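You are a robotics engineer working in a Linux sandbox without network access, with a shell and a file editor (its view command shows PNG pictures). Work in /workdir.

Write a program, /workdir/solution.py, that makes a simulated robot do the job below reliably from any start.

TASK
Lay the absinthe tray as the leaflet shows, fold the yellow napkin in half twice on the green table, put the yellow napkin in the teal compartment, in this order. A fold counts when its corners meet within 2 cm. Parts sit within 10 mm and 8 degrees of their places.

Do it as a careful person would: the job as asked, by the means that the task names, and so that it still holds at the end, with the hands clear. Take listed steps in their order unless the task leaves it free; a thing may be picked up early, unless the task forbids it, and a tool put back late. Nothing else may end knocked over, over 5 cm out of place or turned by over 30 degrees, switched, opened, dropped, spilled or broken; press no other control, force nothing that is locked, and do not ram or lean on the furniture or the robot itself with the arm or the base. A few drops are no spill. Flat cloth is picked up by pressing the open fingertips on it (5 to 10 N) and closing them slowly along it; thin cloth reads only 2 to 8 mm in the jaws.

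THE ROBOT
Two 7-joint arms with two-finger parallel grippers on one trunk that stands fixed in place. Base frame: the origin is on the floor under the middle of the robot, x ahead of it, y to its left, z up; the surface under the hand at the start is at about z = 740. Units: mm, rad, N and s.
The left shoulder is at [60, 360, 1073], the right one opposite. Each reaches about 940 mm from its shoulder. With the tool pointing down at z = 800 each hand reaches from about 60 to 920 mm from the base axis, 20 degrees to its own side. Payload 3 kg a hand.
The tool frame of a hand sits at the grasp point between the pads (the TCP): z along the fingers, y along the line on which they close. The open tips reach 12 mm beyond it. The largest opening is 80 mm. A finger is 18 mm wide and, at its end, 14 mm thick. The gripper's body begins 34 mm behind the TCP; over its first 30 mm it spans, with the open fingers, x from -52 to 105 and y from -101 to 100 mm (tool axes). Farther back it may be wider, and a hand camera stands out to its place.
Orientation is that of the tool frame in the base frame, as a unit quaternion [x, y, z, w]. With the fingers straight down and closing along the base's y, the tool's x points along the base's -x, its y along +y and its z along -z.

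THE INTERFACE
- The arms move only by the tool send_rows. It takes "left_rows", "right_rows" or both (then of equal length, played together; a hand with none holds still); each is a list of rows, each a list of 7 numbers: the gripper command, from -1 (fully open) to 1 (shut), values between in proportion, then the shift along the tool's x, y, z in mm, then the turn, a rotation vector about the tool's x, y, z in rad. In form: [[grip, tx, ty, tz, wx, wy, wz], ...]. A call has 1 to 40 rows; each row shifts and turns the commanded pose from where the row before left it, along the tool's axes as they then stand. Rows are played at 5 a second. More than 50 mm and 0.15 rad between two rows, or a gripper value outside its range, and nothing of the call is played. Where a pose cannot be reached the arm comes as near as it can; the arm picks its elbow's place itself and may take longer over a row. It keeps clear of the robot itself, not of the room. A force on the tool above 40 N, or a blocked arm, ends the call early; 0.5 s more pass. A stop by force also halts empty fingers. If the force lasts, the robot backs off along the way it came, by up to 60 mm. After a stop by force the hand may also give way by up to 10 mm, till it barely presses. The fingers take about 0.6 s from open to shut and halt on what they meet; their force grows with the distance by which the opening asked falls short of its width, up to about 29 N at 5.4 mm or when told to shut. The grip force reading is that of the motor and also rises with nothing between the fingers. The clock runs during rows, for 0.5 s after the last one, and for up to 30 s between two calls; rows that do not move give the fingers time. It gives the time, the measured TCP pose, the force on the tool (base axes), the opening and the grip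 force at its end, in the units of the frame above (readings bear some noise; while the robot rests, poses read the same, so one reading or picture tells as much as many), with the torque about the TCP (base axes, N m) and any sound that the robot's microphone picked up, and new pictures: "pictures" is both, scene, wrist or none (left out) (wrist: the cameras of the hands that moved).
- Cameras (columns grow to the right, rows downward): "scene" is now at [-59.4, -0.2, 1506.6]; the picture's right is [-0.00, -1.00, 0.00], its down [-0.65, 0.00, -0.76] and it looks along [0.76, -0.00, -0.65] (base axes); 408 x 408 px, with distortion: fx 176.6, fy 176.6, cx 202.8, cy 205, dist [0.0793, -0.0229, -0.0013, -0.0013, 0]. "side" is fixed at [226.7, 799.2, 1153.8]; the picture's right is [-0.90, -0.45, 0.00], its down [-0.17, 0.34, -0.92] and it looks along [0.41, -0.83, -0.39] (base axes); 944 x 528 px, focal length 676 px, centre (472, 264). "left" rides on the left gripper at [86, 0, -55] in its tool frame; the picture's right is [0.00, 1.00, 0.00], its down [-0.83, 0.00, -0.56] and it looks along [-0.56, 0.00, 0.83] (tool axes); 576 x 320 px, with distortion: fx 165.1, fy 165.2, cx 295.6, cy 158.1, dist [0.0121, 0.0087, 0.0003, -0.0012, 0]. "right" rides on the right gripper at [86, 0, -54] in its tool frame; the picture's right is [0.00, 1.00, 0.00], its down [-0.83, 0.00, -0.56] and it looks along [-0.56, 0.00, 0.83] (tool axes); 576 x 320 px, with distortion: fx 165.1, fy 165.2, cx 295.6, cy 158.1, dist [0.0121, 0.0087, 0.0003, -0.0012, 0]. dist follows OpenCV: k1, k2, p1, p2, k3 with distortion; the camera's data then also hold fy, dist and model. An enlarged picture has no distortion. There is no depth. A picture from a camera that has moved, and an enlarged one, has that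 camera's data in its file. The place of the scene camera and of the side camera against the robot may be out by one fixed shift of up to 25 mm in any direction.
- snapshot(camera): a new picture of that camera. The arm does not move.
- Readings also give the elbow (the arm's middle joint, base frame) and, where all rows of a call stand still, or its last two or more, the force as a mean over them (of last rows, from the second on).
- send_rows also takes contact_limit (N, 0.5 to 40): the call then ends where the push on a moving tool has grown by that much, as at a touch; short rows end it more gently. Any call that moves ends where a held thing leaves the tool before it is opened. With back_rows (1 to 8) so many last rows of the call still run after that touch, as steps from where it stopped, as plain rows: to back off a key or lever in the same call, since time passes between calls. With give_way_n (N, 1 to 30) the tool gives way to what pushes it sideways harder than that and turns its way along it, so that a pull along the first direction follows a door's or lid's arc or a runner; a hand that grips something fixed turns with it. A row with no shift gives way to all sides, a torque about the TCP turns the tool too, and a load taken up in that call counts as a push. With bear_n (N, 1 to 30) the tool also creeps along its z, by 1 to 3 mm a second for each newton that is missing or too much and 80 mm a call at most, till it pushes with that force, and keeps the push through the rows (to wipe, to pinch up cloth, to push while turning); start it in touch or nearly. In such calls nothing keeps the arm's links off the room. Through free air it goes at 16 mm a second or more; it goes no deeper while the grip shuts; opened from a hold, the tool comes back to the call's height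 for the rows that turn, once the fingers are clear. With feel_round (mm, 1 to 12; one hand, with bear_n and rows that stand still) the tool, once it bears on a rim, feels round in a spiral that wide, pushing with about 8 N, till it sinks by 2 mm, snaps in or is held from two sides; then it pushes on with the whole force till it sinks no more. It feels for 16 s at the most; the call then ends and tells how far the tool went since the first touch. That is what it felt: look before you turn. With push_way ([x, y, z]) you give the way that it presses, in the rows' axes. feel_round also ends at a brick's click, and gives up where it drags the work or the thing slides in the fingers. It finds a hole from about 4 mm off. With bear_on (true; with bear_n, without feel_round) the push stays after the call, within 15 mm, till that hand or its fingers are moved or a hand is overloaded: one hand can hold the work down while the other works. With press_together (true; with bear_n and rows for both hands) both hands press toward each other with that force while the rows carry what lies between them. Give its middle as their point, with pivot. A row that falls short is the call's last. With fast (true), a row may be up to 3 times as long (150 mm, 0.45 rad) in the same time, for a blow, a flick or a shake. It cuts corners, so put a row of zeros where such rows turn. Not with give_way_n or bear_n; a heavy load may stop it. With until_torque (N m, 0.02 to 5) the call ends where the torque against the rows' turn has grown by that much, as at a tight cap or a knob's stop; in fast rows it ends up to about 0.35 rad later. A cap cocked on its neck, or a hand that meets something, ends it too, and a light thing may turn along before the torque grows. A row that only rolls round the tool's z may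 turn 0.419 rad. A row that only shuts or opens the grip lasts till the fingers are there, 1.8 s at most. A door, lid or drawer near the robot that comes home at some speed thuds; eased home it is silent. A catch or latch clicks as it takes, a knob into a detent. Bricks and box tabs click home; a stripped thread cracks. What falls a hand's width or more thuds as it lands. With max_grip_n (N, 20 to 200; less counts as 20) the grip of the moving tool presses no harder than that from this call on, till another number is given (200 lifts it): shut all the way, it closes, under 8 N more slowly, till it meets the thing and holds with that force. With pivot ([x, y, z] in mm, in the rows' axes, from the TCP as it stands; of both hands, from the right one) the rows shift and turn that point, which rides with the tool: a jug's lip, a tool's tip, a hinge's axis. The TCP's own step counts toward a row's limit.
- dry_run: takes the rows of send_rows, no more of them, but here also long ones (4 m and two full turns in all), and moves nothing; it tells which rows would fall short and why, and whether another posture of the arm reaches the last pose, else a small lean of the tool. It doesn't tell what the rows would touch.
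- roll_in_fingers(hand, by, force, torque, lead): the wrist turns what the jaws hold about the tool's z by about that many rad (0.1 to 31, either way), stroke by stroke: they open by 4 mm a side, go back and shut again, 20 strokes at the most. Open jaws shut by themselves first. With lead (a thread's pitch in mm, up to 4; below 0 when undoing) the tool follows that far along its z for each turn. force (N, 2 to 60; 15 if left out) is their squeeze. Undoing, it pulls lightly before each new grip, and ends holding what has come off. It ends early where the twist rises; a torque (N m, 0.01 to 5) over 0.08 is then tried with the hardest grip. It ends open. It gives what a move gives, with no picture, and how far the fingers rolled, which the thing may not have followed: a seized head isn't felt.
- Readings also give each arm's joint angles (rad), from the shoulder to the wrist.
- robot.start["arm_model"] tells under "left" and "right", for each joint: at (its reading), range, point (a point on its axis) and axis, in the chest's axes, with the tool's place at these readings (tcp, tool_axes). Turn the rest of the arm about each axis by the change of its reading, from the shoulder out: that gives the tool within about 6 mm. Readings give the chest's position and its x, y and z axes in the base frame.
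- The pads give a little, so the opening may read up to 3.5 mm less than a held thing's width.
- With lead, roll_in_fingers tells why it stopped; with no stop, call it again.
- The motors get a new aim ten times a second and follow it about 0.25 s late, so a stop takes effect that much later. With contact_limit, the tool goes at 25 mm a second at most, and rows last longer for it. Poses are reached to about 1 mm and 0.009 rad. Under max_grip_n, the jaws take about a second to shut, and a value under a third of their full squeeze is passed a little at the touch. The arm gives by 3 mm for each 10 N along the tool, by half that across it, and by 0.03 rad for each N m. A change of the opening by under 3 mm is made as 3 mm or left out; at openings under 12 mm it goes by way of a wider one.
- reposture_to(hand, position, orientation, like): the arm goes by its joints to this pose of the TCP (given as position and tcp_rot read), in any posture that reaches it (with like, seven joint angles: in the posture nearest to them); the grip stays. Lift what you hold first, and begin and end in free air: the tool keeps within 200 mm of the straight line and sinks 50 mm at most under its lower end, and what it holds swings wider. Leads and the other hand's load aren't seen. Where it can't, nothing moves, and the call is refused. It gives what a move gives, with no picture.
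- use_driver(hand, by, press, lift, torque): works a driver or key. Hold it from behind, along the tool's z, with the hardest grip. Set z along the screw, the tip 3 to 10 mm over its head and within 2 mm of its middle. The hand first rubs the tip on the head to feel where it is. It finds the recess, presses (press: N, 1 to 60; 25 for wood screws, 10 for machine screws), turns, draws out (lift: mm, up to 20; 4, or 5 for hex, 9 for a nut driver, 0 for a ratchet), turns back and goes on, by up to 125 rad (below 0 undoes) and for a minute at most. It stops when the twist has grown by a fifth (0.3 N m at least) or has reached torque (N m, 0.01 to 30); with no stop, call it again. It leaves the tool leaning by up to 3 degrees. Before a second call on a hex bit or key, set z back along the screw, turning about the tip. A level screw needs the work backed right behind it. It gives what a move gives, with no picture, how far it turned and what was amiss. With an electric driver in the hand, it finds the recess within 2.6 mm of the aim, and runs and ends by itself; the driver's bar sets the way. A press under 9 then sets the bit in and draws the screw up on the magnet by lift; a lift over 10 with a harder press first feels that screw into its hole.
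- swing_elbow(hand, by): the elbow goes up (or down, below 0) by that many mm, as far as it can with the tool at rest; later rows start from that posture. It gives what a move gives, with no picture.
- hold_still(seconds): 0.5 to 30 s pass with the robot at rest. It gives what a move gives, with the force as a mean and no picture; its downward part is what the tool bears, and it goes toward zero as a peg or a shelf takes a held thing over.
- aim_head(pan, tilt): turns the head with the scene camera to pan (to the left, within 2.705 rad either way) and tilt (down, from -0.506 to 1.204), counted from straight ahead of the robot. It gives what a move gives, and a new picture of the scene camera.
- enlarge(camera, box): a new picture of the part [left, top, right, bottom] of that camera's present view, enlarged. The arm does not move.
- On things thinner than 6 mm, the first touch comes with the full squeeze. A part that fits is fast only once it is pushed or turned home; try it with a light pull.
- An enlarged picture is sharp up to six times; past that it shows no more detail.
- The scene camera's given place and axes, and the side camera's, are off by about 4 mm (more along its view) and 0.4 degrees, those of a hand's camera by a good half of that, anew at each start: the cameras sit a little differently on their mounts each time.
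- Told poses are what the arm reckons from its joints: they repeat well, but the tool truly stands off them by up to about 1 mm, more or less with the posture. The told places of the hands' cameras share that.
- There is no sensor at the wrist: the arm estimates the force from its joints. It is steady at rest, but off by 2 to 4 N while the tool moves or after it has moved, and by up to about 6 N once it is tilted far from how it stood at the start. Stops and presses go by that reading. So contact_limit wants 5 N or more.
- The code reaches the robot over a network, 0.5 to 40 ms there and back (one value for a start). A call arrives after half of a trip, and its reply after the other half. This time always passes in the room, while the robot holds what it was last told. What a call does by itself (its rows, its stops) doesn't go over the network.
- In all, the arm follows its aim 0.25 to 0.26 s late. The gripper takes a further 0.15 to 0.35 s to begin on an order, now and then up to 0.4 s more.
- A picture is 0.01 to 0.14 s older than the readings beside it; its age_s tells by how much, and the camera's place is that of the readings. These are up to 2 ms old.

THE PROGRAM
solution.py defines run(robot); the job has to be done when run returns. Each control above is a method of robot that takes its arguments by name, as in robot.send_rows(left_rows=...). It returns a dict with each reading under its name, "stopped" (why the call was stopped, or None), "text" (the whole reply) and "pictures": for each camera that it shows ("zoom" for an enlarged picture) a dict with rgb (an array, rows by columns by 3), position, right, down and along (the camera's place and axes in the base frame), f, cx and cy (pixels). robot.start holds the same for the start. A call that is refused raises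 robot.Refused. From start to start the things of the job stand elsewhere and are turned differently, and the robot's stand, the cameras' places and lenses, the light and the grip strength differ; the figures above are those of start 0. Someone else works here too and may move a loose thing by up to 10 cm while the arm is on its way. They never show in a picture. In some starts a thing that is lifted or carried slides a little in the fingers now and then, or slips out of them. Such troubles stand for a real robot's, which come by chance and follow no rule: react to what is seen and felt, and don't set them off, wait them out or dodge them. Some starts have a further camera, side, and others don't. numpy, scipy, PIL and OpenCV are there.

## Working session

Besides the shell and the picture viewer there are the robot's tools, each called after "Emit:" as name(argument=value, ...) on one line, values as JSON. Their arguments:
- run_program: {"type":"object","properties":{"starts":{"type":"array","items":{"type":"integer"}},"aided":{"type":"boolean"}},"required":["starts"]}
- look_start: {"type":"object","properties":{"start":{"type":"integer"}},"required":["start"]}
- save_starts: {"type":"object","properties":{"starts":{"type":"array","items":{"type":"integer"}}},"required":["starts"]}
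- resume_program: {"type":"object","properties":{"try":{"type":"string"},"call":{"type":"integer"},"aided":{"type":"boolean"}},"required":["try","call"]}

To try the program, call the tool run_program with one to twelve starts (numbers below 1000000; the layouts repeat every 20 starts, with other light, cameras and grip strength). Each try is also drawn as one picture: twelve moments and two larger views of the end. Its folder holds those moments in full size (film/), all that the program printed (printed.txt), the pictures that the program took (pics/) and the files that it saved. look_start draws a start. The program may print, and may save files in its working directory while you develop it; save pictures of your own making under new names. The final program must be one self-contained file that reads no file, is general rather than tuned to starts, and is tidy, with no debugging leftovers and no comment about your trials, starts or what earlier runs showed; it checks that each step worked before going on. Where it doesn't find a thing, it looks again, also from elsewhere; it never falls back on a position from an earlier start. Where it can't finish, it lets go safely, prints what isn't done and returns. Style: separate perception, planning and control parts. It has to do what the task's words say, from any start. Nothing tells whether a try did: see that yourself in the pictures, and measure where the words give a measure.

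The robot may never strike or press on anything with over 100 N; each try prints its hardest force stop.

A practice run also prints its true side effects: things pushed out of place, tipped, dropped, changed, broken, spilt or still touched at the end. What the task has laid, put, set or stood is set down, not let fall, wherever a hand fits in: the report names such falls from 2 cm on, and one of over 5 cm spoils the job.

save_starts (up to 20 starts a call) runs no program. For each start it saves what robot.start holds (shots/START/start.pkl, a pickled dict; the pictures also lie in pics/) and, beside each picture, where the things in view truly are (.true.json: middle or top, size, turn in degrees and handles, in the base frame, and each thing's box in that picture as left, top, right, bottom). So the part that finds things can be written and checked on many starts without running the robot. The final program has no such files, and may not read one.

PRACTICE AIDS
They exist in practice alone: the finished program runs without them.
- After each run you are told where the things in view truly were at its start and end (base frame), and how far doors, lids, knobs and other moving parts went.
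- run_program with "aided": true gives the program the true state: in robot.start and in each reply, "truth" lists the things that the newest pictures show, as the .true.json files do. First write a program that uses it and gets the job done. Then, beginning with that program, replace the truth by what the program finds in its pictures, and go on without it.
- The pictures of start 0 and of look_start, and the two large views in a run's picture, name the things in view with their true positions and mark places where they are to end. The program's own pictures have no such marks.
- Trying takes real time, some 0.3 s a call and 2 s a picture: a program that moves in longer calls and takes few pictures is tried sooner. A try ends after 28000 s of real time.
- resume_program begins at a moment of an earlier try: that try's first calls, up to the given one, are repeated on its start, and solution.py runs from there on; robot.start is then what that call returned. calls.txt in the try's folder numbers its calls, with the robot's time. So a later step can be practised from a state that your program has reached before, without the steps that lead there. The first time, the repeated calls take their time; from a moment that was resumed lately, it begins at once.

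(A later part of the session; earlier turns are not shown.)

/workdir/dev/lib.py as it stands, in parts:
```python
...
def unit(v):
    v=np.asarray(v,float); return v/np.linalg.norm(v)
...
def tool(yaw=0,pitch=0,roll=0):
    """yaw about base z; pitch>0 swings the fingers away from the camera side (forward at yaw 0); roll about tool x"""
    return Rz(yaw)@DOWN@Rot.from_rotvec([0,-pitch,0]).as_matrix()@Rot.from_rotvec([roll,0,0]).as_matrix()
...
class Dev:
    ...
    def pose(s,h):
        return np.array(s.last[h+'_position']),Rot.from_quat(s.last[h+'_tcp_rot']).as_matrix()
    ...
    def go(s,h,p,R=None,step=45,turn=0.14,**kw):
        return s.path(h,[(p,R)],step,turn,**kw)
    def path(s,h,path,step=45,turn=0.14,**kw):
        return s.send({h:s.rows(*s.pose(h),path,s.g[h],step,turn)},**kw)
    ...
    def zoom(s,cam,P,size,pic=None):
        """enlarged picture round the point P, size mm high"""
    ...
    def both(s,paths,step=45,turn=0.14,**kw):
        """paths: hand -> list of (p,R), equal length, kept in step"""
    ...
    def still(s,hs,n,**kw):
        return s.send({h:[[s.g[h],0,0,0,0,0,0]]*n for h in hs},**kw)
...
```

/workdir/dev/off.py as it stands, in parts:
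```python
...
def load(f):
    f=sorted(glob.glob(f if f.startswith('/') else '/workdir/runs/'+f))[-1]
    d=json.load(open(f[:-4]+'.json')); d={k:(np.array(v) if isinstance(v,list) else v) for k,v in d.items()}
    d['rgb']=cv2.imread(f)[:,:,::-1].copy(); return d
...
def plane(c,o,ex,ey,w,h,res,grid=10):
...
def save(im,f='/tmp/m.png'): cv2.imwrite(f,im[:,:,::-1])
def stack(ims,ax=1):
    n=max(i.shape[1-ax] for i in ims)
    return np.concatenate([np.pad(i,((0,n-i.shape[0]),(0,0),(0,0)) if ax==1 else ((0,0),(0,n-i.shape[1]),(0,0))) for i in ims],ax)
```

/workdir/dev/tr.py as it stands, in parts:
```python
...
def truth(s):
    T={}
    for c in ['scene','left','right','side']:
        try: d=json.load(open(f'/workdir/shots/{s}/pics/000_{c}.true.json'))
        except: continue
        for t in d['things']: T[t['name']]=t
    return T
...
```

```bash
cd /workdir; cat dev/e38.py; cat dev/run.sh; cat dev/off.py; cat dev/tr.py; cat dev/p1.py; df -h /workdir | tail -1; du -sh runs
```

```text
def run(robot):
    d=Dev(robot); d.zoom('scene',[650,-150,740],700); H=('left','right')
    v=variant('e38'); P=dict(rise=25,wc=46,FC=3,atC=128,atO=3,FO=7,oc=-1)
    front=d.T('table')['top'][0]-350
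    fold1r(d,[front+165,0],math.radians(-45),away=True); home(d)
    log(d,'f1',V(math.pi/4),V(-math.pi/4),P=v)
    roll,endz=[(0,8),(.35,14),(.7,45)][v//4]
    c,l=lay9(d,*grab5(d,pics=False,**P),np.array([front+255,-70,0]),0,y0=[0,30][v%2],roll=roll,endz=endz)
    let_go(d,c,l); LOG[-1].pop('P'); d.zoom('scene',[front+100,-30,740],260)
    if v%4<2: stroke(d,c,l,c*6-l*[5,2][v%2],[1.5,5][v//4%2],'str')
    push_out2(d,front,36)
    tau=math.radians([21,32,45][v%3]); side=-1
    edge_clamp2(d,front,tau,side=side); peel(d,tau,side)
    o,ex,ey=tray_frame(d); air_lay2(d,o-ey*66,unit(-ex-ey))
#!/bin/bash
cat /workdir/dev/lib.py "$@" > /workdir/solution.py
import numpy as np, json, cv2, glob
def load(f):
    f=sorted(glob.glob(f if f.startswith('/') else '/workdir/runs/'+f))[-1]
    d=json.load(open(f[:-4]+'.json')); d={k:(np.array(v) if isinstance(v,list) else v) for k,v in d.items()}
    d['rgb']=cv2.imread(f)[:,:,::-1].copy(); return d
def proj(c,P):
    q=(np.asarray(P,float)-c['position'])@np.array([c['right'],c['down'],c['along']]).T
    x,y=q[...,0]/q[...,2],q[...,1]/q[...,2]
    if 'dist' in c:
        k1,k2,p1,p2,k3=c['dist']; r=x*x+y*y; s=1+k1*r+k2*r*r
        x,y=x*s+2*p1*x*y+p2*(r+2*x*x),y*s+p1*(r+2*y*y)+2*p2*x*y
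    return np.stack([c['cx']+c['f']*x,c['cy']+c.get('fy',c['f'])*y],-1)
def plane(c,o,ex,ey,w,h,res,grid=10):
    u,v=np.meshgrid((np.arange(int(w/res))+.5)*res-w/2,(np.arange(int(h/res))+.5)*res-h/2)
    P=np.asarray(o,float)+u[...,None]*np.asarray(ex,float)+v[...,None]*np.asarray(ey,float)
    m=(proj(c,P)-.5).astype('f4'); im=cv2.remap(c['rgb'],m[...,0],m[...,1],cv2.INTER_CUBIC)
    if grid:
        ov=im.copy()
        for a in np.arange(-(w//2//grid)*grid,w/2,grid):
            x=int((a+w/2)/res); cv2.line(ov,(x,0),(x,im.shape[0]),(0,255,255) if a else (255,0,0),1); cv2.putText(im,str(int(a)),(x+1,10),0,.35,(255,255,0))
        for a in np.arange(-(h//2//grid)*grid,h/2,grid):
            y=int((a+h/2)/res); cv2.line(ov,(0,y),(im.shape[1],y),(0,255,255) if a else (255,0,0),1); cv2.putText(im,str(int(a)),(0,y-1),0,.35,(255,255,0))
        im=cv2.addWeighted(im,.75,ov,.25,0)
    return im
def save(im,f='/tmp/m.png'): cv2.imwrite(f,im[:,:,::-1])
def stack(ims,ax=1):
    n=max(i.shape[1-ax] for i in ims)
    return np.concatenate([np.pad(i,((0,n-i.shape[0]),(0,0),(0,0)) if ax==1 else ((0,0),(0,n-i.shape[1]),(0,0))) for i in ims],ax)
import json,glob,pickle
def truth(s):
    T={}
    for c in ['scene','left','right','side']:
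        try: d=json.load(open(f'/workdir/shots/{s}/pics/000_{c}.true.json'))
        except: continue
        for t in d['things']: T[t['name']]=t
    return T
if __name__=='__main__':
  for s in range(20):
    T=truth(s)
    d=pickle.load(open(f'/workdir/shots/{s}/start.pkl','rb'))
    print('==',s,list(d['pictures']),d['left_position'],d['right_position'],d['chest position'],d['head pan, tilt'])
    for n,t in T.items():
        print('   ',n,t.get('centre',t.get('top')),t.get('size'),t.get('yaw'),t.get('foot_top_z',''),t.get('corners',''))
def st(d,k,tag,h='left',cam='side',size=200):
    t=d.T(k); d.zoom(cam if cam in d.pics else 'scene',t['centre'],size); t=d.T(k)
    s='%s %s c%s y%s t%s z%s | tcp %s o%.1f F%s'%(k,tag,t['centre'],t['yaw'],t.get('tilt'),t.get('foot_top_z'),np.round(d.pose(h)[0]).tolist(),d.last[h+'_opening'],np.round(d.last[h+'_contact_force']).tolist())
    open('log.txt','a').write(s+'\n'); return t
def run(robot):
    d=Dev(robot); d.zoom('scene',[650,150,740],700); v=variant('p1'); h='left'
    open('log.txt','a').write('variant %d\n'%v)
    roll=math.radians([0,12,22][v%3]); deep=[8,13][v//3%2]
    c=np.array(d.T('saucer')['centre']); out=V(math.pi)
    R=Rot.from_rotvec(np.cross(up,out)*roll).as_matrix()@tool(-math.pi/2)
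    tip=c*[1,1,0]+out*(53-deep*.6)+up*(758-deep); p=tip-R[:,2]*12
    d.g[h]=grip_for(30); d.path(h,[(p+up*200,R),(p+up*30,R)]); d.go(h,p,step=10,contact_limit=8); st(d,'saucer','at')
    d.grip(h,12,5); st(d,'saucer','half')
    d.grip(h,0,4); d.still((h,),2); st(d,'saucer','shut')
    d.go(h,p+up*25,step=5); st(d,'saucer','25')
    d.go(h,p+up*70,step=10); st(d,'saucer','70')
    d.go(h,p,step=5,contact_limit=5); st(d,'saucer','down')
    d.grip(h,30,8); st(d,'saucer','open')
    d.go(h,p+up*220); st(d,'saucer','free')
    c=np.array(d.T('glass')['centre'])*[1,1,0]
    if v%2==0: p=c+up*[858,850,862][v//2%3]; w=80; R=tool(0)
    else:
        out=V(math.pi/2); roll=math.radians([0,6,12][v//2%3]); R=Rot.from_rotvec(np.cross(up,out)*roll).as_matrix()@tool(0); p=c+out*35+up*859; w=36
    d.g[h]=grip_for(w); d.path(h,[(p+up*120,R),(p+up*30,R)]); d.go(h,p,step=10,contact_limit=6); st(d,'glass','at')
    d.grip(h,0,6); d.still((h,),2); st(d,'glass','shut')
    d.go(h,p+up*40,step=10); st(d,'glass','40')
    q=np.array([520,0,p[2]]); d.go(h,q+up*40,step=25); st(d,'glass','moved')
    d.go(h,q-up*3,step=5,contact_limit=5); st(d,'glass','down')
    d.grip(h,w,5); d.go(h,q+up*120,step=20); st(d,'glass','free')
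    t=d.T('spoon'); a=math.radians(t['yaw'])+math.pi; u=V(a); p=np.array(t['centre'])-u*40; p[2]=765; R=tool(a-2*math.pi*round(a/2/math.pi))
    d.g[h]=grip_for(30); d.path(h,[(p+up*220,R),(p+up*30,R)]); d.go(h,p,step=10,contact_limit=6); st(d,'spoon','at')
    d.grip(h,0,4); d.still((h,),2); st(d,'spoon','shut')
    d.go(h,p+up*40,step=10); st(d,'spoon','40')
    q=[np.array([400,60,745.]),np.array([480,110,745.]),np.array([640,250,745.])][v%3]
    d.go(h,q+up*60,tool(0),step=25); d.go(h,q+up*15); d.go(h,q,step=5,contact_limit=5); st(d,'spoon','down')
    q=d.pose(h)[0]; d.grip(h,30,3); d.go(h,q+up*40,step=20); st(d,'spoon','free')
    t=d.T('spoon'); p=np.array(t['centre'])-V(0)*40; p[2]=754 if v%3==1 else 753
    d.go(h,p+up*10); d.go(h,p,step=3); d.still((h,),2); st(d,'spoon','at'); d.grip(h,0,4); d.still((h,),2); d.go(h,p+up*40,step=10); st(d,'spoon','40')
    d.go(h,p,step=5,contact_limit=5);d.grip(h,30,3); d.go(h,p+up*140,step=20); st(d,'spoon','free')
/dev/vda        252G  3.3G   78G   4% /
1.7G	runs
```

```bash
cd /workdir; grep -n "^def " dev/lib.py | sed -n 18,70p; python - <<'E'
import re
s=open('/workdir/dev/lib.py').read()
for n in ['nudge','press','shut','grab5','log','tray_frame','frame2','pinch_at']:
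    m=re.search(r'^def %s\(.*?(?=^def |\Z|^[A-Z]+=)'%n,s,re.S|re.M)
    print(m.group(0))
E
```

```text
182:def corners(d):
184:def fold2(d,near=22,far=18,F=14,w=60,po=15,pc=10,lay=1,look=False,hang=147,speed=4,wc=None):
212:def grab2(d,near=14,far=28,F=12,w=60,po=15,pc=15,speed=4,wc=None,shift=0):
231:def report(d,tag,c,l,z=False):
234:def home(d): d.both({'left':[([500,330,1000],tool(0))],'right':[([500,-330,1000],tool(0))]})
235:def lay2(d,ho,hc,c,l,sgn=-1,a=110,b=110,taut=3,endz=8,verbose=True):
247:def grab3(d,atO=5,atC=116,F=8,FC=None,w=60,wc=60,po=15,pc=15,speed=4,shift=5,oc=0,order=0):
267:def finish(d):
271:def log(d,tag,c,l,**kw):
275:def nudge(d,D,n=1,rest=2,**kw):
277:def press(d,F,zc):
283:def shut(d,H,speed=4,to=0):
287:def grab4(d,atO=0,atC=116,FO=6,FC=4,w=60,wc=60,po=15,pc=15,speed=4,shift=0,oc=0,order=0,pics=True):
307:def grab5(d,atO=-1,atC=116,FO=3.5,FC=2.5,w=60,wc=44,po=15,pc=15,speed=4,shift=0,oc=-2,rise=0,mode='ridge',pics=True):
330:def lay3(d,ho,hc,c,l,dirs=(1,),taut=3):
341:def lay4(d,ho,hc,c,l,a=110,b=100):
352:def regrip(d,dist,w,F=3):
359:def air(d,g,p,drag=25,shift=0):
365:def regrip2(d,dist,F=4,gap=10,turn=0,anchor=1):
377:def tray_frame(d):
379:def drag(d,g,via,L=120,lift=45):
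395:def regrip3(d,dist,F=5,gap=10):
403:def regrip4(d,dist,w=80,F=3,h='right',speed=4,pitch=0):
413:def regrip5(d,dist=28,plough=12,mid=45,w=80,F=3,h='right',speed=4,pitch=0,pics=True):
425:def show():
428:def regrip6(d,dist=31,to=8,w=80,F=3,h='right',pitch=0,plough=0,pics=True):
442:def air2(d,g,p,h='right',L=170,endz=3,shift=0):
447:def frame2(d):
450:def pinch_at(d,p,close,w,F,zc,anchor=0,h='right',roll=0,pitch=0,cam=None,speed=4):
466:def air3(d,u,L,h='right',endz=3,drag=25):
471:def air4(d,u,L,h='right',F=8,drag=25,w=80,shift=0,zc=754,tag=''):
481:def closed_tip(d,h='right'):
489:def air5(d,u,L,h='right',drag=20,shift=0,tag='',lift=200,pitch=0):
503:def lay5(d,ho,hc,c,l,names,free=True):
516:def side_tip(d,sgn,h='right'):
525:def air6(d,u,L,h='right',drag=30,shift=0,tag=''):
531:def lay6(d,ho,hc,c,l,ys,hang=True):
545:def relog(c,l,u,tags):
551:def lay7(d,ho,hc,c,l,K,head,y0=45):
564:def drag2(d,g,wall,u,end,lift,L=120,h='right'):
579:def lay8(d,ho,hc,c,l,K,head,y0=45):
590:def let_go(d,c,l):
593:def overhang(d,c,l,front,over):
596:def edge_tool(tau,side,az=0):
599:def edge_clamp(d,front,tau,h='right',side=1,w=56,out=8,pics=True):
614:def peel(d,tau,side,h='right'):
618:def air_lay(d,centre,u,h='right',L=200,floor=746,drag=15):
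625:def push_out(d,front,over,h='right',w=56):
630:def edge_clamp2(d,front,tau,h='right',side=-1,out=6,pics=True):
645:def air_lay2(d,centre,u,h='right',L=200,floor=746,drag=15,end=66):
651:def lay9(d,ho,hc,c,l,K,head,y0=0,roll=0,endz=8,slide=None):
663:def stroke(d,c,l,D,F,tag,h='right',inset=45):
667:def push_out2(d,front,over,h='right',w=44):
def nudge(d,D,n=1,rest=2,**kw):
    return d.send({h:[[d.g[h],*map(float,d.pose(h)[1].T@np.asarray(v)/n),0,0,0]]*n+[[d.g[h],0,0,0,0,0,0]]*rest for h,v in D.items()},quiet=True,**kw)

def press(d,F,zc):
    z0={h:d.pose(h)[0][2] for h in F}; D={h:z0[h]-zc+0.8 for h in F}
    nudge(d,{h:-up*D[h] for h in F},2)
    ex={h:D[h]-(z0[h]-d.pose(h)[0][2]) for h in F}
    nudge(d,{h:-up*(F[h]/2-ex[h]) for h in F})
    return {h:(d.last[h+'_position'][2],d.last[h+'_contact_force'][2]) for h in F}

def shut(d,H,speed=4,to=0):
    n=int(max(40*(1-d.g[h]) for h in H)/speed)
    r=d.send({h:[[float(g),0,0,0,0,0,0] for g in np.linspace(d.g[h],1,n+1)[1:]]+[[1,0,0,0,0,0,0]]*3 for h in H})
    if r['stopped']: d.still(H,4)

def grab5(d,atO=-1,atC=116,FO=3.5,FC=2.5,w=60,wc=44,po=15,pc=15,speed=4,shift=0,oc=-2,rise=0,mode='ridge',pics=True):
    H=('left','right')
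    C=corners(d); NL,NR,FR,FL=C
    c=unit(NL+FL-NR-FR); c[2]=0; l=np.cross(up,c); M=C.mean(0); M[2]=741
    l*=np.sign((np.array(d.T('napkin')['centre'])-M)@l)
    ho,hc=('right','left') if l[1]>0 else ('left','right')
    Ro=tool(math.atan2(l[1],l[0]),math.radians(po)); Rc=tool(math.atan2(-l[1],-l[0]),math.radians(pc))
    d.g[ho]=grip_for(w); d.g[hc]=grip_for(wc)
    co=M+l*atO+c*oc; cc=M+l*atC+c*(oc+shift); hi=0 if mode=='both' else 22
    d.both({ho:[(co+up*150-l*100,Ro),(co+up*60,Ro)],hc:[(cc+up*150+l*100,Rc),(cc+up*(60+hi),Rc)]})
    d.both({ho:[(co+up*24,Ro)],hc:[(cc+up*(24+hi),Rc)]},step=25); nudge(d,{h:-up*5 for h in H})
    def look():
        if pics: d.zoom(ho,co,90); d.zoom(hc,cc,90)
    if mode=='both':
        P=press(d,{ho:FO,hc:FC},755.2); look(); shut(d,H,speed); nudge(d,{ho:up*FO/2,hc:up*FC/2},rest=0)
    else:
        P=press(d,{ho:FO},755.2); shut(d,(ho,),speed)
        nudge(d,{ho:up*(FO/2+rise)},3); nudge(d,{hc:-up*hi},2); look()
        P.update(press(d,{hc:FC},755.6)); shut(d,(hc,),speed); nudge(d,{hc:up*FC/2},rest=0)
    look()
    LOG.append(dict(tag='shut',C=[rel([p],q,c,l)[0] for p,q in zip(corners(d),C)],S=0,o=[d.last[ho+'_opening'],d.last[hc+'_opening']],press=P))
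    z=d.pose(hc)[0][2]+max(rise,12); d.both({ho:[([*co[:2],z],Ro)],hc:[([*cc[:2],z],Rc)]},step=10,quiet=True)
    return ho,hc,c,l

def log(d,tag,c,l,**kw):
    C=corners(d); m=C.mean(0)
    LOG.append(dict(tag=tag,C=[[round(float((q-m)@a),1) for a in (c,l,up)] for q in C],S=spread(C),o=[d.last['left_opening'],d.last['right_opening']],**kw))
    json.dump(LOG,open('log.json','w'))

def tray_frame(d):
    t=d.T('tray'); a=math.radians(t['yaw']); return np.array([*t['centre'][:2],740.]),V(a),V(a+math.pi/2)

def frame2(d):
    C=corners(d); X=C.mean(0); X[2]=741; m=np.array(d.T('napkin')['centre']); g=m-X; g[2]=0; g=unit(g)
    return X,g,Rz(math.pi/4)@g,Rz(-math.pi/4)@g

def pinch_at(d,p,close,w,F,zc,anchor=0,h='right',roll=0,pitch=0,cam=None,speed=4):
    """close: unit vector; with anchor the finger on the +close side stays"""
    a=math.atan2(close[1],close[0])-math.pi/2
    if cam is not None:
        if V(a)@cam>0: a+=math.pi
    a=(a+2.0)%(2*math.pi)-2.0
    if a>2.4: a-=math.pi
    R=Rot.from_rotvec(np.cross(close,up)*roll).as_matrix()@tool(a,pitch); d.g[h]=grip_for(w)
    d.path(h,[(p+up*100,R),(p+up*26,R)],step=25); nudge(d,{h:-up*5}); P=press(d,{h:F},zc); d.zoom(h,p,130)
    k=int(w/speed); sh=R.T@close*(w/2/k)*anchor
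    for i in range(2):
        g0=d.g[h]
        r=d.send({h:[[float(x),*map(float,sh),0,0,0] for x in np.linspace(d.g[h],1,k+1)[1:]]+[[1,0,0,0,0,0,0]]*3},quiet=True)
        if not r['stopped']: break
        k=3; sh=sh*0
    d.zoom(h,p,130); nudge(d,{h:up*F/2},rest=0); return P[h],d.last[h+'_opening']
```

View /workdir/start0/pics/000_scene.png

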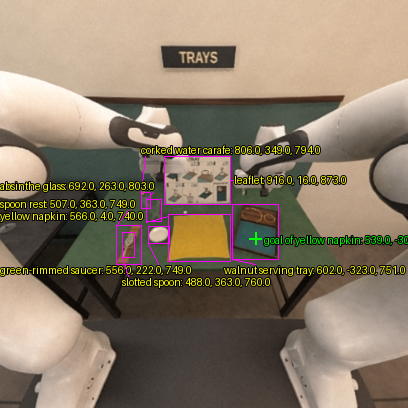

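```bash
cd /workdir; python dev/tr.py | head -60; cat dev/hand.py; ls runs/003_start0/pics | head -60; cat dev/mont.py dev/strip.py
```

```text
== 0 ['scene', 'right', 'left', 'side'] [609.3, 144.2, 1073.0] [566.6, -251.5, 1026.1] [-0.1, -0.1, 1073.1] [-0.002, 0.707]
    walnut serving tray [602.0, -323.0, 751.0] [215.0, 345.0, 22.0] -109.0 [740.0, 762.0] 
    corked water carafe [806.0, 349.0, 794.0] [54.0, 54.0, 108.0] 2.0 [740.0, 848.0] 
    green-rimmed saucer [556.0, 222.0, 749.0] [110.0, 107.0, 18.0] -172.0 [740.0, 757.0] 
    absinthe glass [692.0, 263.0, 803.0] [74.0, 74.0, 127.0] -173.0 [740.0, 867.0] 
    slotted spoon [488.0, 363.0, 760.0] [152.0, 39.0, 4.0] -179.0 [758.0, 762.0] 
    sugar cube [726.0, 91.0, 748.0] [16.0, 16.0, 16.0] 171.0 [740.0, 756.0] 
    yellow napkin [566.0, 4.0, 740.0] None None  [[720.0, -141.0, 741.0], [706.0, 162.0, 741.0], [403.0, 154.0, 741.0], [416.0, -148.0, 741.0]]
    green table [720.0, 0.0, 740.0] [1280.0, 700.0] -90.0  
    teal compartment [539.0, -302.0, 746.0] [200.0, 198.0] -109.0  
    spoon rest [507.0, 363.0, 749.0] [50.0, 240.0, 18.0] -89.0 [740.0, 758.0] 
    leaflet [916.0, 16.0, 873.0] [420.0, 193.0, 265.0] -89.0 [740.0, 1005.0] 
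== 1 ['scene', 'right', 'left', 'side'] [500.5, 161.1, 1056.7] [556.2, -362.7, 1030.9] [0.1, 0.1, 1072.8] [0.031, 0.874]
    walnut serving tray [505.0, -369.0, 751.0] [215.0, 345.0, 22.0] -168.0 [740.0, 762.0] 
    corked water carafe [699.0, 450.0, 794.0] [54.0, 54.0, 108.0] -124.0 [740.0, 848.0] 
    green-rimmed saucer [469.0, 252.0, 749.0] [110.0, 107.0, 18.0] -116.0 [740.0, 757.0] 
    absinthe glass [608.0, 263.0, 803.0] [74.0, 74.0, 127.0] -152.0 [740.0, 867.0] 
    slotted spoon [464.0, 412.0, 760.0] [152.0, 39.0, 4.0] 166.0 [758.0, 762.0] 
    sugar cube [714.0, 240.0, 748.0] [16.0, 16.0, 16.0] 143.0 [740.0, 756.0] 
    yellow napkin [516.0, 4.0, 740.0] None None  [[670.0, -141.0, 741.0], [656.0, 162.0, 741.0], [353.0, 154.0, 741.0], [366.0, -148.0, 741.0]]
    green table [670.0, 0.0, 740.0] [1280.0, 700.0] -90.0  
    teal compartment [491.0, -305.0, 746.0] [200.0, 198.0] -168.0  
    spoon rest [482.0, 408.0, 749.0] [50.0, 240.0, 18.0] -104.0 [740.0, 758.0] 
    leaflet [811.0, -128.0, 873.0] [420.0, 193.0, 265.0] -93.0 [740.0, 1005.0] 
== 2 ['scene', 'right', 'left', 'side'] [515.3, 239.0, 1011.1] [485.0, -199.5, 1068.6] [-0.2, -0.1, 1072.9] [0.045, 0.988]
    walnut serving tray [623.0, -251.0, 751.0] [215.0, 345.0, 22.0] 97.0 [740.0, 762.0] 
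    corked water carafe [813.0, 105.0, 794.0] [54.0, 54.0, 108.0] 175.0 [740.0, 848.0] 
    green-rimmed saucer [558.0, 295.0, 749.0] [110.0, 107.0, 18.0] -115.0 [740.0, 757.0] 
    absinthe glass [852.0, 414.0, 803.0] [74.0, 74.0, 127.0] -180.0 [740.0, 867.0] 
    slotted spoon [596.0, 458.0, 760.0] [152.0, 39.0, 4.0] 175.0 [758.0, 762.0] 
    sugar cube [695.0, 297.0, 748.0] [16.0, 16.0, 16.0] 4.0 [740.0, 756.0] 
    yellow napkin [616.0, 54.0, 740.0] None None  [[770.0, -91.0, 741.0], [756.0, 212.0, 741.0], [453.0, 204.0, 741.0], [466.0, -98.0, 741.0]]
    green table [770.0, 50.0, 740.0] [1280.0, 700.0] -90.0  
    teal compartment [689.0, -243.0, 746.0] [200.0, 198.0] 97.0  
    spoon rest [615.0, 456.0, 749.0] [50.0, 240.0, 18.0] -95.0 [740.0, 758.0] 
== 3 ['scene', 'right', 'left', 'side'] [575.1, 246.4, 985.6] [610.6, -250.0, 990.3] [0.1, -0.1, 1072.9] [0.002, 0.843]
    walnut serving tray [638.0, -368.0, 751.0] [215.0, 345.0, 22.0] 100.0 [740.0, 762.0] 
    corked water carafe [754.0, 332.0, 794.0] [54.0, 54.0, 108.0] 29.0 [740.0, 848.0] 
    green-rimmed saucer [451.0, 242.0, 749.0] [110.0, 107.0, 18.0] -73.0 [740.0, 757.0] 
    absinthe glass [671.0, 218.0, 803.0] [74.0, 74.0, 127.0] 71.0 [740.0, 867.0] 
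    slotted spoon [580.0, 422.0, 760.0] [152.0, 39.0, 4.0] -176.0 [758.0, 762.0] 
    sugar cube [426.0, 374.0, 748.0] [16.0, 16.0, 16.0] -91.0 [740.0, 756.0] 
    yellow napkin [566.0, 4.0, 740.0] None None  [[720.0, -141.0, 741.0], [706.0, 162.0, 741.0], [403.0, 154.0, 741.0], [416.0, -148.0, 741.0]]
    green table [720.0, 0.0, 740.0] [1280.0, 700.0] -90.0  
    teal compartment [703.0, -356.0, 746.0] [200.0, 198.0] 100.0  
    spoon rest [599.0, 424.0, 749.0] [50.0, 240.0, 18.0] -86.0 [740.0, 758.0] 
    leaflet [897.0, 8.0, 873.0] [420.0, 193.0, 265.0] -84.0 [740.0, 1005.0] 
== 4 ['scene', 'right', 'left', 'side'] [613.8, 215.4, 1057.1] [613.2, -320.2, 1062.4] [0.1, 0.1, 1072.9] [0.024, 0.89]
    walnut serving tray [656.0, -367.0, 751.0] [215.0, 345.0, 22.0] -104.0 [740.0, 762.0] 
    corked water carafe [804.0, 340.0, 794.0] [54.0, 54.0, 108.0] -155.0 [740.0, 848.0] 
    green-rimmed saucer [481.0, 226.0, 749.0] [110.0, 107.0, 18.0] 16.0 [740.0, 757.0] 
    absinthe glass [694.0, 286.0, 803.0] [74.0, 74.0, 127.0] -21.0 [740.0, 867.0] 
    slotted spoon [551.0, 387.0, 760.0] [152.0, 39.0, 4.0] 178.0 [758.0, 762.0] 
    sugar cube [593.0, 309.0, 748.0] [16.0, 16.0, 16.0] 170.0 [740.0, 756.0] 
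    yellow napkin [616.0, 4.0, 740.0] None None  [[770.0, -140.0, 741.0], [756.0, 162.0, 741.0], [453.0, 154.0, 741.0], [466.0, -148.0, 741.0]]
    green table [770.0, 0.0, 740.0] [1280.0, 700.0] -90.0  
    teal compartment [592.0, -351.0, 746.0] [200.0, 198.0] -104.0  
    spoon rest [570.0, 386.0, 749.0] [50.0, 240.0, 18.0] -92.0 [740.0, 758.0] 
    leaflet [883.0, 65.0, 873.0] [420.0, 193.0, 265.0] -88.0 [740.0, 1005.0] 
== 5 ['scene', 'right', 'left', 'side'] [398.1, 610.2, 996.2] [553.4, -324.7, 1022.7] [0.1, -0.0, 1073.1] [0.009, 0.815]
#!/usr/bin/env python3
"""montage of the hand-camera zooms (wide pictures) of runs"""
import sys,glob,os
from PIL import Image,ImageDraw
cols=int(sys.argv[2]); w=int(sys.argv[3]); rows=[]
for d in sorted(sum([glob.glob(f'/workdir/runs/{r}*') for r in sys.argv[1].split(',')],[])):
    fs=[f for f in sorted(glob.glob(d+'/pics/*_zoom.png')) if Image.open(f).width>1.3*Image.open(f).height]
    sl=os.environ.get('SL')
    if sl: fs=[fs[int(i)] for i in sl.split(',') if -len(fs)<=int(i)<len(fs)]
    if os.environ.get('PACK') and rows: fs=rows.pop()+fs
    rows+=[fs[i:i+cols] for i in range(0,len(fs),cols)]
crop=float(os.environ.get('CROP',1)); h=int(w*.556/crop); W=Image.new('RGB',(w*cols,h*len(rows)))
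for y,r in enumerate(rows):
    for x,f in enumerate(r):
        i=Image.open(f).convert('RGB'); m=i.width*(1-crop)/2; i=i.crop((m,0,i.width-m,i.height)).resize((w,h),Image.LANCZOS)
        ImageDraw.Draw(i).text((3,3),f.split('runs/')[1].split('/')[0][4:]+' '+os.path.basename(f)[:3],fill=(255,255,255)); W.paste(i,(x*w,y*h))
W.save('/tmp/m.png'); print(W.size)
000_left.json
000_left.png
000_right.json
000_right.png
000_scene.json
000_scene.png
000_side.json
000_side.png
001_zoom.json
001_zoom.png
002_zoom.json
002_zoom.png
003_zoom.json
003_zoom.png
004_zoom.json
004_zoom.png
005_zoom.json
005_zoom.png
007_left.json
007_left.png
008_zoom.json
008_zoom.png
009_zoom.json
009_zoom.png
012_zoom.json
012_zoom.png
014_left.json
014_left.png
015_zoom.json
015_zoom.png
016_left.json
016_left.png
017_zoom.json
017_zoom.png
018_left.json
018_left.png
020_zoom.json
020_zoom.png
021_left.json
021_left.png
022_zoom.json
022_zoom.png
024_right.json
024_right.png
026_zoom.json
026_zoom.png
027_zoom.json
027_zoom.png
#!/usr/bin/env python3
"""mont.py runglob cols width names...  -> /tmp/m.png"""
import sys,glob,os
from PIL import Image,ImageDraw
run=sys.argv[1]; cols=int(sys.argv[2]); w=int(sys.argv[3])
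out=os.environ.get('OUT','/tmp/m.png')
if os.path.exists(out): os.remove(out)
rows=[]
for d in sorted(sum([glob.glob(f'/workdir/runs/{r}*') for r in run.split(',')],[])):
    fs=[]
    for n in sys.argv[4:] or ['*_zoom']:
        fs+=sorted(glob.glob(f'{d}/pics/{n}*.png')) or sorted(glob.glob(f'{d}/{n}*.png')) or sorted(glob.glob(f'{d}/{n}*.jpg'))
    sl=os.environ.get('SL')
    if sl: fs=[fs[int(i)] for i in sl.split(',') if -len(fs)<=int(i)<len(fs)]
    if os.environ.get('PACK') and rows: fs=rows.pop()+fs
    rows+=[fs[i:i+cols] for i in range(0,len(fs),cols)]
h=int(w*float(os.environ.get('ASP',0.56)))
W=Image.new('RGB',(w*cols,h*len(rows)))
for y,r in enumerate(rows):
    for x,f in enumerate(r):
        i=Image.open(f).convert('RGB'); k=min(w/i.width,h/i.height); i=i.resize((int(i.width*k),int(i.height*k)),Image.LANCZOS)
        ImageDraw.Draw(i).text((3,3),f.split('runs/')[1].split('/')[0][4:]+' '+os.path.basename(f)[:-4],fill=(255,255,255))
        W.paste(i,(x*w,y*h))
W.save(out); print(W.size)
#!/usr/bin/env python3
"""strip.py run idx,idx height [width] : one row of zoom pictures per start"""
import sys; sys.path.insert(0,'/workdir/dev')
from off import *
rows=[]; H=int(sys.argv[3]); W=int(sys.argv[4]) if len(sys.argv)>4 else 9999
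for r in sys.argv[1].split(','):
  for d in sorted(glob.glob(f'/workdir/runs/{r}*')):
    fs=sorted(glob.glob(d+'/pics/*_zoom.png'))
    ims=[cv2.imread(fs[int(i)])[:,:,::-1] for i in sys.argv[2].split(',') if -len(fs)<=int(i)<len(fs)]
    if not ims: continue
    ims=[cv2.resize(i,(int(i.shape[1]*H/i.shape[0]),H),interpolation=cv2.INTER_AREA) for i in ims]
    ims=[i[:,max(0,i.shape[1]//2-W//2):i.shape[1]//2+W//2] for i in ims]
    row=stack(ims).copy(); cv2.putText(row,d.split('start')[-1],(3,14),0,.5,(255,255,255)); rows.append(row)
import os
k=int(os.environ.get('PER',1)); rows=[stack(rows[i:i+k]) for i in range(0,len(rows),k)]
im=stack(rows,0); save(im); print(im.shape)Traceback (most recent call last):
  File "/workdir/dev/tr.py", line 15, in <module>
    print('   ',n,t.get('centre',t.get('top')),t.get('size'),t.get('yaw'),t.get('foot_top_z',''),t.get('corners',''))
    ~~~~~^^^^^^^^^^^^^^^^^^^^^^^^^^^^^^^^^^^^^^^^^^^^^^^^^^^^^^^^^^^^^^^^^^^^^^^^^^^^^^^^^^^^^^^^^^^^^^^^^^^^^^^^^^^^
BrokenPipeError: [Errno 32] Broken pipe
```

```bash
cd /workdir; python dev/mont.py 003_start0 4 480 '*_zoom'; python - <<'E'
import sys; sys.path.insert(0,'/workdir/dev')
from tr import truth
import pickle,numpy as np
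for s in range(20):
    T=truth(s); d=pickle.load(open(f'/workdir/shots/{s}/start.pkl','rb'))
    o=[]
    for k in ['carafe','saucer','glass','spoon','cube','leaflet','napkin']:
        t=[v for n,v in T.items() if n.endswith(k)]
        o.append('%s(%d,%d%s)'%(k[:3],*t[0]['centre'][:2],',%d'%t[0]['yaw'] if k in('spoon','cube','leaflet') else '') if t else k[:3]+'?')
    print(s,' '.join(o),np.round(d['left_position']).astype(int).tolist(),np.round(d['right_position']).astype(int).tolist(),np.round(d['left_tcp_rot'],2).tolist(),np.round(d['right_tcp_rot'],2).tolist())
E
```

```text
(1920, 1072)
0 car(806,349) sau(556,222) gla(692,263) spo(488,363,-179) cub(726,91,171) lea(916,16,-89) nap(566,4) [609, 144, 1073] [567, -252, 1026] [0.0, 1.0, 0.0, 0.0] [-0.0, 1.0, 0.0, 0.0]
1 car(699,450) sau(469,252) gla(608,263) spo(464,412,166) cub(714,240,143) lea(811,-128,-93) nap(516,4) [500, 161, 1057] [556, -363, 1031] [0.0, 1.0, 0.0, 0.0] [0.0, 1.0, 0.0, 0.0]
2 car(813,105) sau(558,295) gla(852,414) spo(596,458,175) cub(695,297,4) lea? nap(616,54) [515, 239, 1011] [485, -200, 1069] [0.0, 1.0, 0.0, 0.0] [0.0, 1.0, 0.0, 0.0]
3 car(754,332) sau(451,242) gla(671,218) spo(580,422,-176) cub(426,374,-91) lea(897,8,-84) nap(566,4) [575, 246, 986] [611, -250, 990] [0.0, 1.0, 0.0, 0.0] [0.0, 1.0, 0.0, 0.0]
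4 car(804,340) sau(481,226) gla(694,286) spo(551,387,178) cub(593,309,170) lea(883,65,-88) nap(616,4) [614, 215, 1057] [613, -320, 1062] [0.0, 1.0, 0.0, 0.0] [0.0, 1.0, 0.0, 0.0]
5 car(696,284) sau(504,263) gla(517,469) spo(601,375,180) cub(718,183,168) lea? nap(650,3) [398, 610, 996] [553, -325, 1023] [0.0, 1.0, 0.0, 0.0] [0.0, 1.0, 0.0, 0.0]
6 car(834,354) sau(537,326) gla(679,325) spo(670,492,158) cub(779,288,-101) lea? nap(688,95) [340, 672, 1033] [649, -153, 982] [0.0, 1.0, 0.0, 0.0] [0.0, 1.0, 0.0, 0.0]
7 car(751,308) sau(449,334) gla(599,298) spo(633,493,153) cub(726,194,96) lea(954,15,-91) nap(566,104) [581, 259, 1049] [620, -205, 1033] [0.0, 1.0, 0.0, -0.0] [0.0, 1.0, 0.0, -0.0]
8 car(768,220) sau(542,170) gla(613,420) spo(651,325,180) cub(566,251,2) lea? nap(650,-15) [527, 174, 1068] [477, -253, 998] [0.0, 1.0, 0.0, 0.0] [0.0, 1.0, 0.0, 0.0]
9 car(709,185) sau(546,192) gla(867,294) spo(633,335,-171) cub(735,13,-12) lea(957,-159,-89) nap(566,-46) [499, 164, 1028] [622, -305, 995] [0.0, 1.0, 0.0, 0.0] [0.0, 1.0, 0.0, 0.0]
10 car(564,114) sau(383,170) gla(759,249) spo(479,314,-152) cub(498,101,-33) lea(771,-124,-88) nap(476,-106) [545, 1, 1070] [464, -432, 1060] [0.0, 1.0, 0.0, 0.0] [0.0, 1.0, 0.0, 0.0]
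11 car(876,352) sau(600,179) gla(862,211) spo(656,335,-159) cub(871,-65,-76) lea? nap(666,-46) [416, 582, 982] [551, -419, 1040] [0.0, 1.0, 0.0, 0.0] [0.0, 1.0, 0.0, 0.0]
12 car(352,402) sau(345,202) gla(468,235) spo(536,337,177) cub(481,42,-70) lea(779,69,-85) nap(466,-46) [481, 67, 1040] [579, -350, 1050] [0.0, 1.0, 0.0, 0.0] [0.0, 1.0, 0.0, 0.0]
13 car(788,158) sau(435,242) gla(577,214) spo(567,368,180) cub(719,437,-84) lea? nap(543,-3) [495, 162, 1056] [437, -294, 982] [0.0, 1.0, 0.0, 0.0] [0.0, 1.0, -0.0, 0.0]
14 car(777,154) sau(512,159) gla(660,154) spo(608,261,-177) cub(758,344,115) lea? nap(604,-77) [531, 27, 1000] [473, -404, 1009] [0.0, 1.0, 0.0, 0.0] [0.0, 1.0, 0.0, 0.0]
15 car(783,160) sau(554,225) gla(689,156) spo(689,345,-165) cub(807,54,-4) lea(965,36,-93) nap(666,-46) [617, 112, 1000] [485, -236, 996] [0.0, 1.0, 0.0, 0.0] [0.0, 1.0, 0.0, 0.0]
16 car(667,34) sau(380,251) gla(553,250) spo(449,366,177) cub(411,94,61) lea(853,12,-89) nap(466,4) [506, 165, 983] [558, -233, 978] [-0.0, 1.0, 0.0, 0.0] [0.0, 1.0, 0.0, 0.0]
17 car(815,295) sau(527,340) gla(705,350) spo(706,505,152) cub(613,305,-152) lea? nap(616,104) [535, 286, 1050] [556, -133, 996] [0.0, 1.0, 0.0, 0.0] [0.0, 1.0, 0.0, 0.0]
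18 car(656,218) sau(439,247) gla(709,380) spo(436,395,161) cub(531,63,179) lea(884,79,-87) nap(516,4) [575, 204, 1001] [470, -323, 989] [0.0, 1.0, 0.0, 0.0] [0.0, 1.0, 0.0, 0.0]
19 car(810,212) sau(526,243) gla(634,485) spo(543,376,177) cub(776,412,60) lea(983,-56,-81) nap(616,4) [676, 173, 998] [546, -383, 982] [0.0, 1.0, 0.0, 0.0] [0.0, 1.0, 0.0, 0.0]
```

View /tmp/m.png

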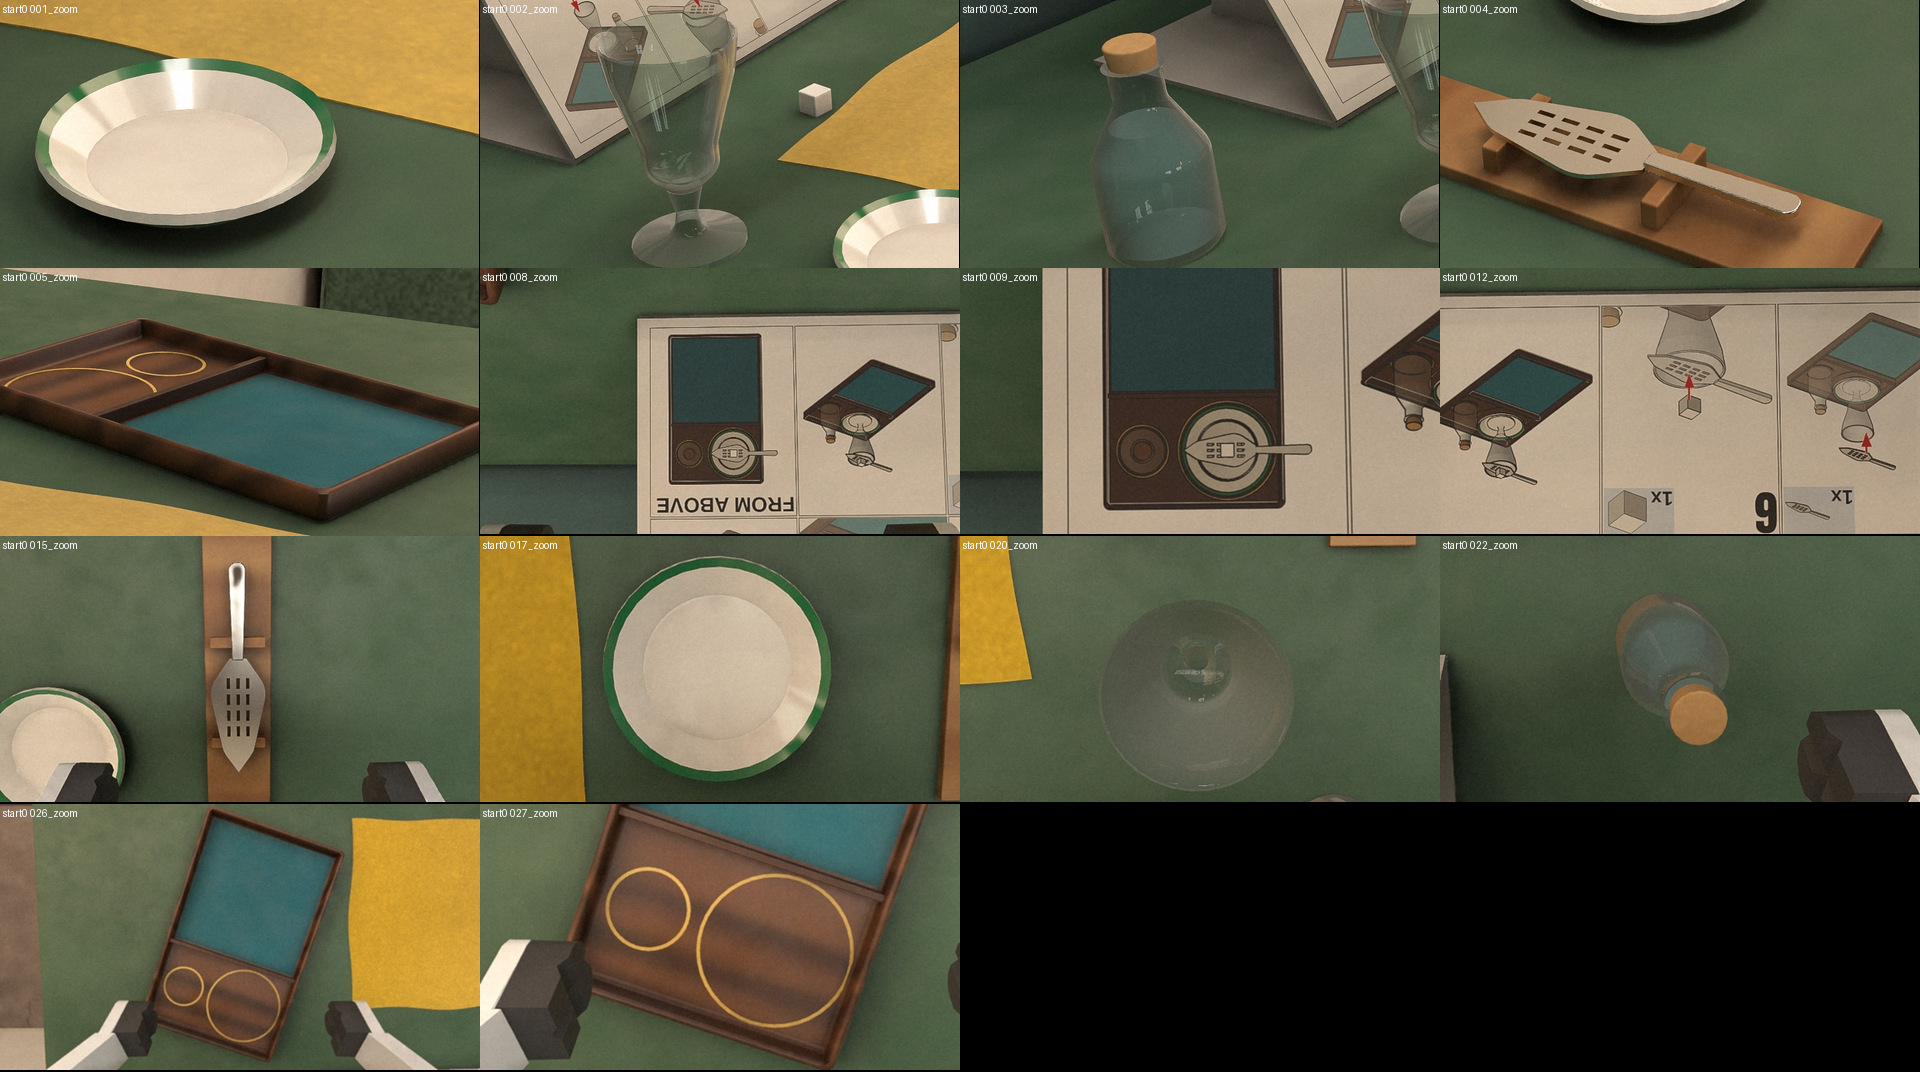

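```bash
cd /workdir; cat > dev/h1.py <<'E'
def run(robot):
    d=Dev(robot); import json
    d.both({'left':[([400,600,1100],tool(0))],'right':[([480,-100,1100],tool(0))]})
    cam=np.array(robot.start['pictures']['scene']['position']); P=np.array([560,-60,1100.]); v=unit(P-cam); rec=[]
    pit=-math.asin(-v[2]); 
    def shot(R):
        d.go('right',P,R); d.still(('right',),2); z=d.zoom('scene',P-R[:,2]*110,480); p,R=d.pose('right'); rec.append((z,p,R))
    T=Rot.from_rotvec([0,-pit,0]).as_matrix()
    for a in (0,-1.57,0,1.57,3.14): shot(T@tool(a))
    d.go('right',P,tool(1.57)); d.go('right',[560,-60,1250],tool(0))
    # from below with the other hand
    d.go('left',[560,200,1000],tool(0,0,0))
    d.go('right',[640,-60,1150],tool(0,0,-1.2)); 
    r=d.r.snapshot(camera='side')['pictures']['side']; d.pics['side']=r
    p,R=d.pose('right'); w=unit(np.array(r['position'])-p); x=unit(np.cross(w,up)); 
    d.go('left',[350,450,1250],tool(0))
    Q=np.array([np.cross(x,w),x,w]).T
    if Q[:,0]@R[:,0]<0: Q=Q@np.diag([-1,-1,1.])
    d.go('right',p,Q); d.still(('right',),2); z=d.zoom('side',p,330); rec.append((z,*d.pose('right')))
    z=d.zoom('side',[916,16,873],420); rec.append((z,*d.pose('right')))
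    pickle.dump(rec,open('hand.pkl','wb')); print({k:v for k,v in robot.start['arm_model']['left'].items()} if isinstance(robot.start['arm_model']['left'],dict) else robot.start['arm_model']['left'])
E
dev/run.sh dev/h1.py
```

```text
(no output)
```

Emit:
run_program(starts=[0], aided=true)

```text
start 0: the program ran to its end; ended at 40 s after 26 calls; force stops 0; side effects: none; picture: runs/056_start0/film.png
truly, at the start (base frame, mm): walnut serving tray middle [602.0, -323.0, 751.0], turned -109.0 degrees; corked water carafe middle [806.0, 349.0, 794.0], turned 2.0 degrees; green-rimmed saucer middle [556.0, 222.0, 749.0], turned -172.0 degrees; absinthe glass middle [692.0, 263.0, 803.0], turned -173.0 degrees; slotted spoon middle [488.0, 363.0, 760.0], turned -179.0 degrees; sugar cube middle [726.0, 91.0, 748.0], turned 171.0 degrees; yellow napkin middle [566.0, 4.0, 740.0], its own corners [[403.0, 154.0, 741.0], [416.0, -148.0, 741.0], [720.0, -141.0, 741.0], [706.0, 162.0, 741.0]], 100% lying open; green table top [720.0, 0.0, 740.0], turned -90.0 degrees; teal compartment top [539.0, -302.0, 746.0], turned -109.0 degrees; spoon rest middle [507.0, 363.0, 749.0], turned -89.0 degrees; leaflet middle [916.0, 16.0, 873.0], turned -89.0 degrees
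truly, at the end (base frame, mm): walnut serving tray middle [602.0, -323.0, 751.0], turned -109.0 degrees; corked water carafe middle [806.0, 349.0, 794.0], turned 2.0 degrees; green-rimmed saucer middle [556.0, 222.0, 749.0], turned -172.0 degrees; absinthe glass middle [692.0, 263.0, 803.0], turned -173.0 degrees; slotted spoon middle [488.0, 363.0, 760.0], turned -179.0 degrees; sugar cube middle [726.0, 91.0, 748.0], turned 171.0 degrees; yellow napkin middle [566.0, 4.0, 740.0], its own corners [[403.0, 154.0, 741.0], [416.0, -148.0, 741.0], [720.0, -141.0, 741.0], [706.0, 162.0, 741.0]], 100% lying open; green table top [720.0, 0.0, 740.0], turned -90.0 degrees; teal compartment top [539.0, -302.0, 746.0], turned -109.0 degrees; leaflet middle [916.0, 16.0, 873.0], turned -89.0 degrees
{'at': [0.30124, 0.12601, 0.07645, 1.90398, -0.01065, 1.11247, 0.38101], 'range': [[-2.86234, 2.86234], [-1.72788, 1.72788], [-2.86234, 2.86234], [0.10472, 3.03687], [-2.86234, 2.86234], [-0.57596, 3.12414], [-3.64774, 2.07694]], 'point': [[60.0, 360.0, 0.0], [60.0, 360.0, 0.0], [97.9, 348.2, 313.5], [174.0, 318.0, 303.2], [527.7, 176.9, 207.0], [527.7, 176.9, 207.0], [609.3, 144.2, 100.0]], 'axis': [[0.0, 0.0, -1.0], [0.2966, 0.955, 0.0], [-0.1201, 0.0373, -0.9921], [0.3681, 0.9297, -0.0096], [-0.832, 0.334, 0.443], [0.3725, 0.928, 0.0], [0.0006, -0.0002, 1.0]], 'slides': [False, False, False, False, False, False, False], 'tcp': [609.3, 144.2, 0.0], 'tool_axes': [[-1.0, 0.0008, 0.0006], [0.0008, 1.0, 0.0002], [-0.0006, 0.0002, -1.0]]}
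```

```bash
cd /workdir; cat > /tmp/a.py <<'E'
import sys; sys.path.insert(0,'/workdir/dev')
from off import *
import pickle
rec=pickle.load(open('runs/056_start0/hand.pkl','rb'))
ims=[]
for i,(z,p,R) in enumerate(rec):
    z={k:(np.array(v) if isinstance(v,list) else v) for k,v in z.items()}
    if i in(0,4): ims.append(plane(z,p-R[:,2]*110,R[:,1],R[:,2],300,320,.6,20))
    elif i in(1,3): ims.append(plane(z,p-R[:,2]*110,R[:,0],R[:,2],300,320,.6,20))
    elif i==5: ims.append(plane(z,p-R[:,2]*50,R[:,0],R[:,1],300,320,.6,20))
    elif i==6: ims.append(cv2.resize(z['rgb'],(500,280)))
save(stack([stack(ims[:3]),stack(ims[3:])],0))
E
python /tmp/a.py
```

```text
(no output)
```

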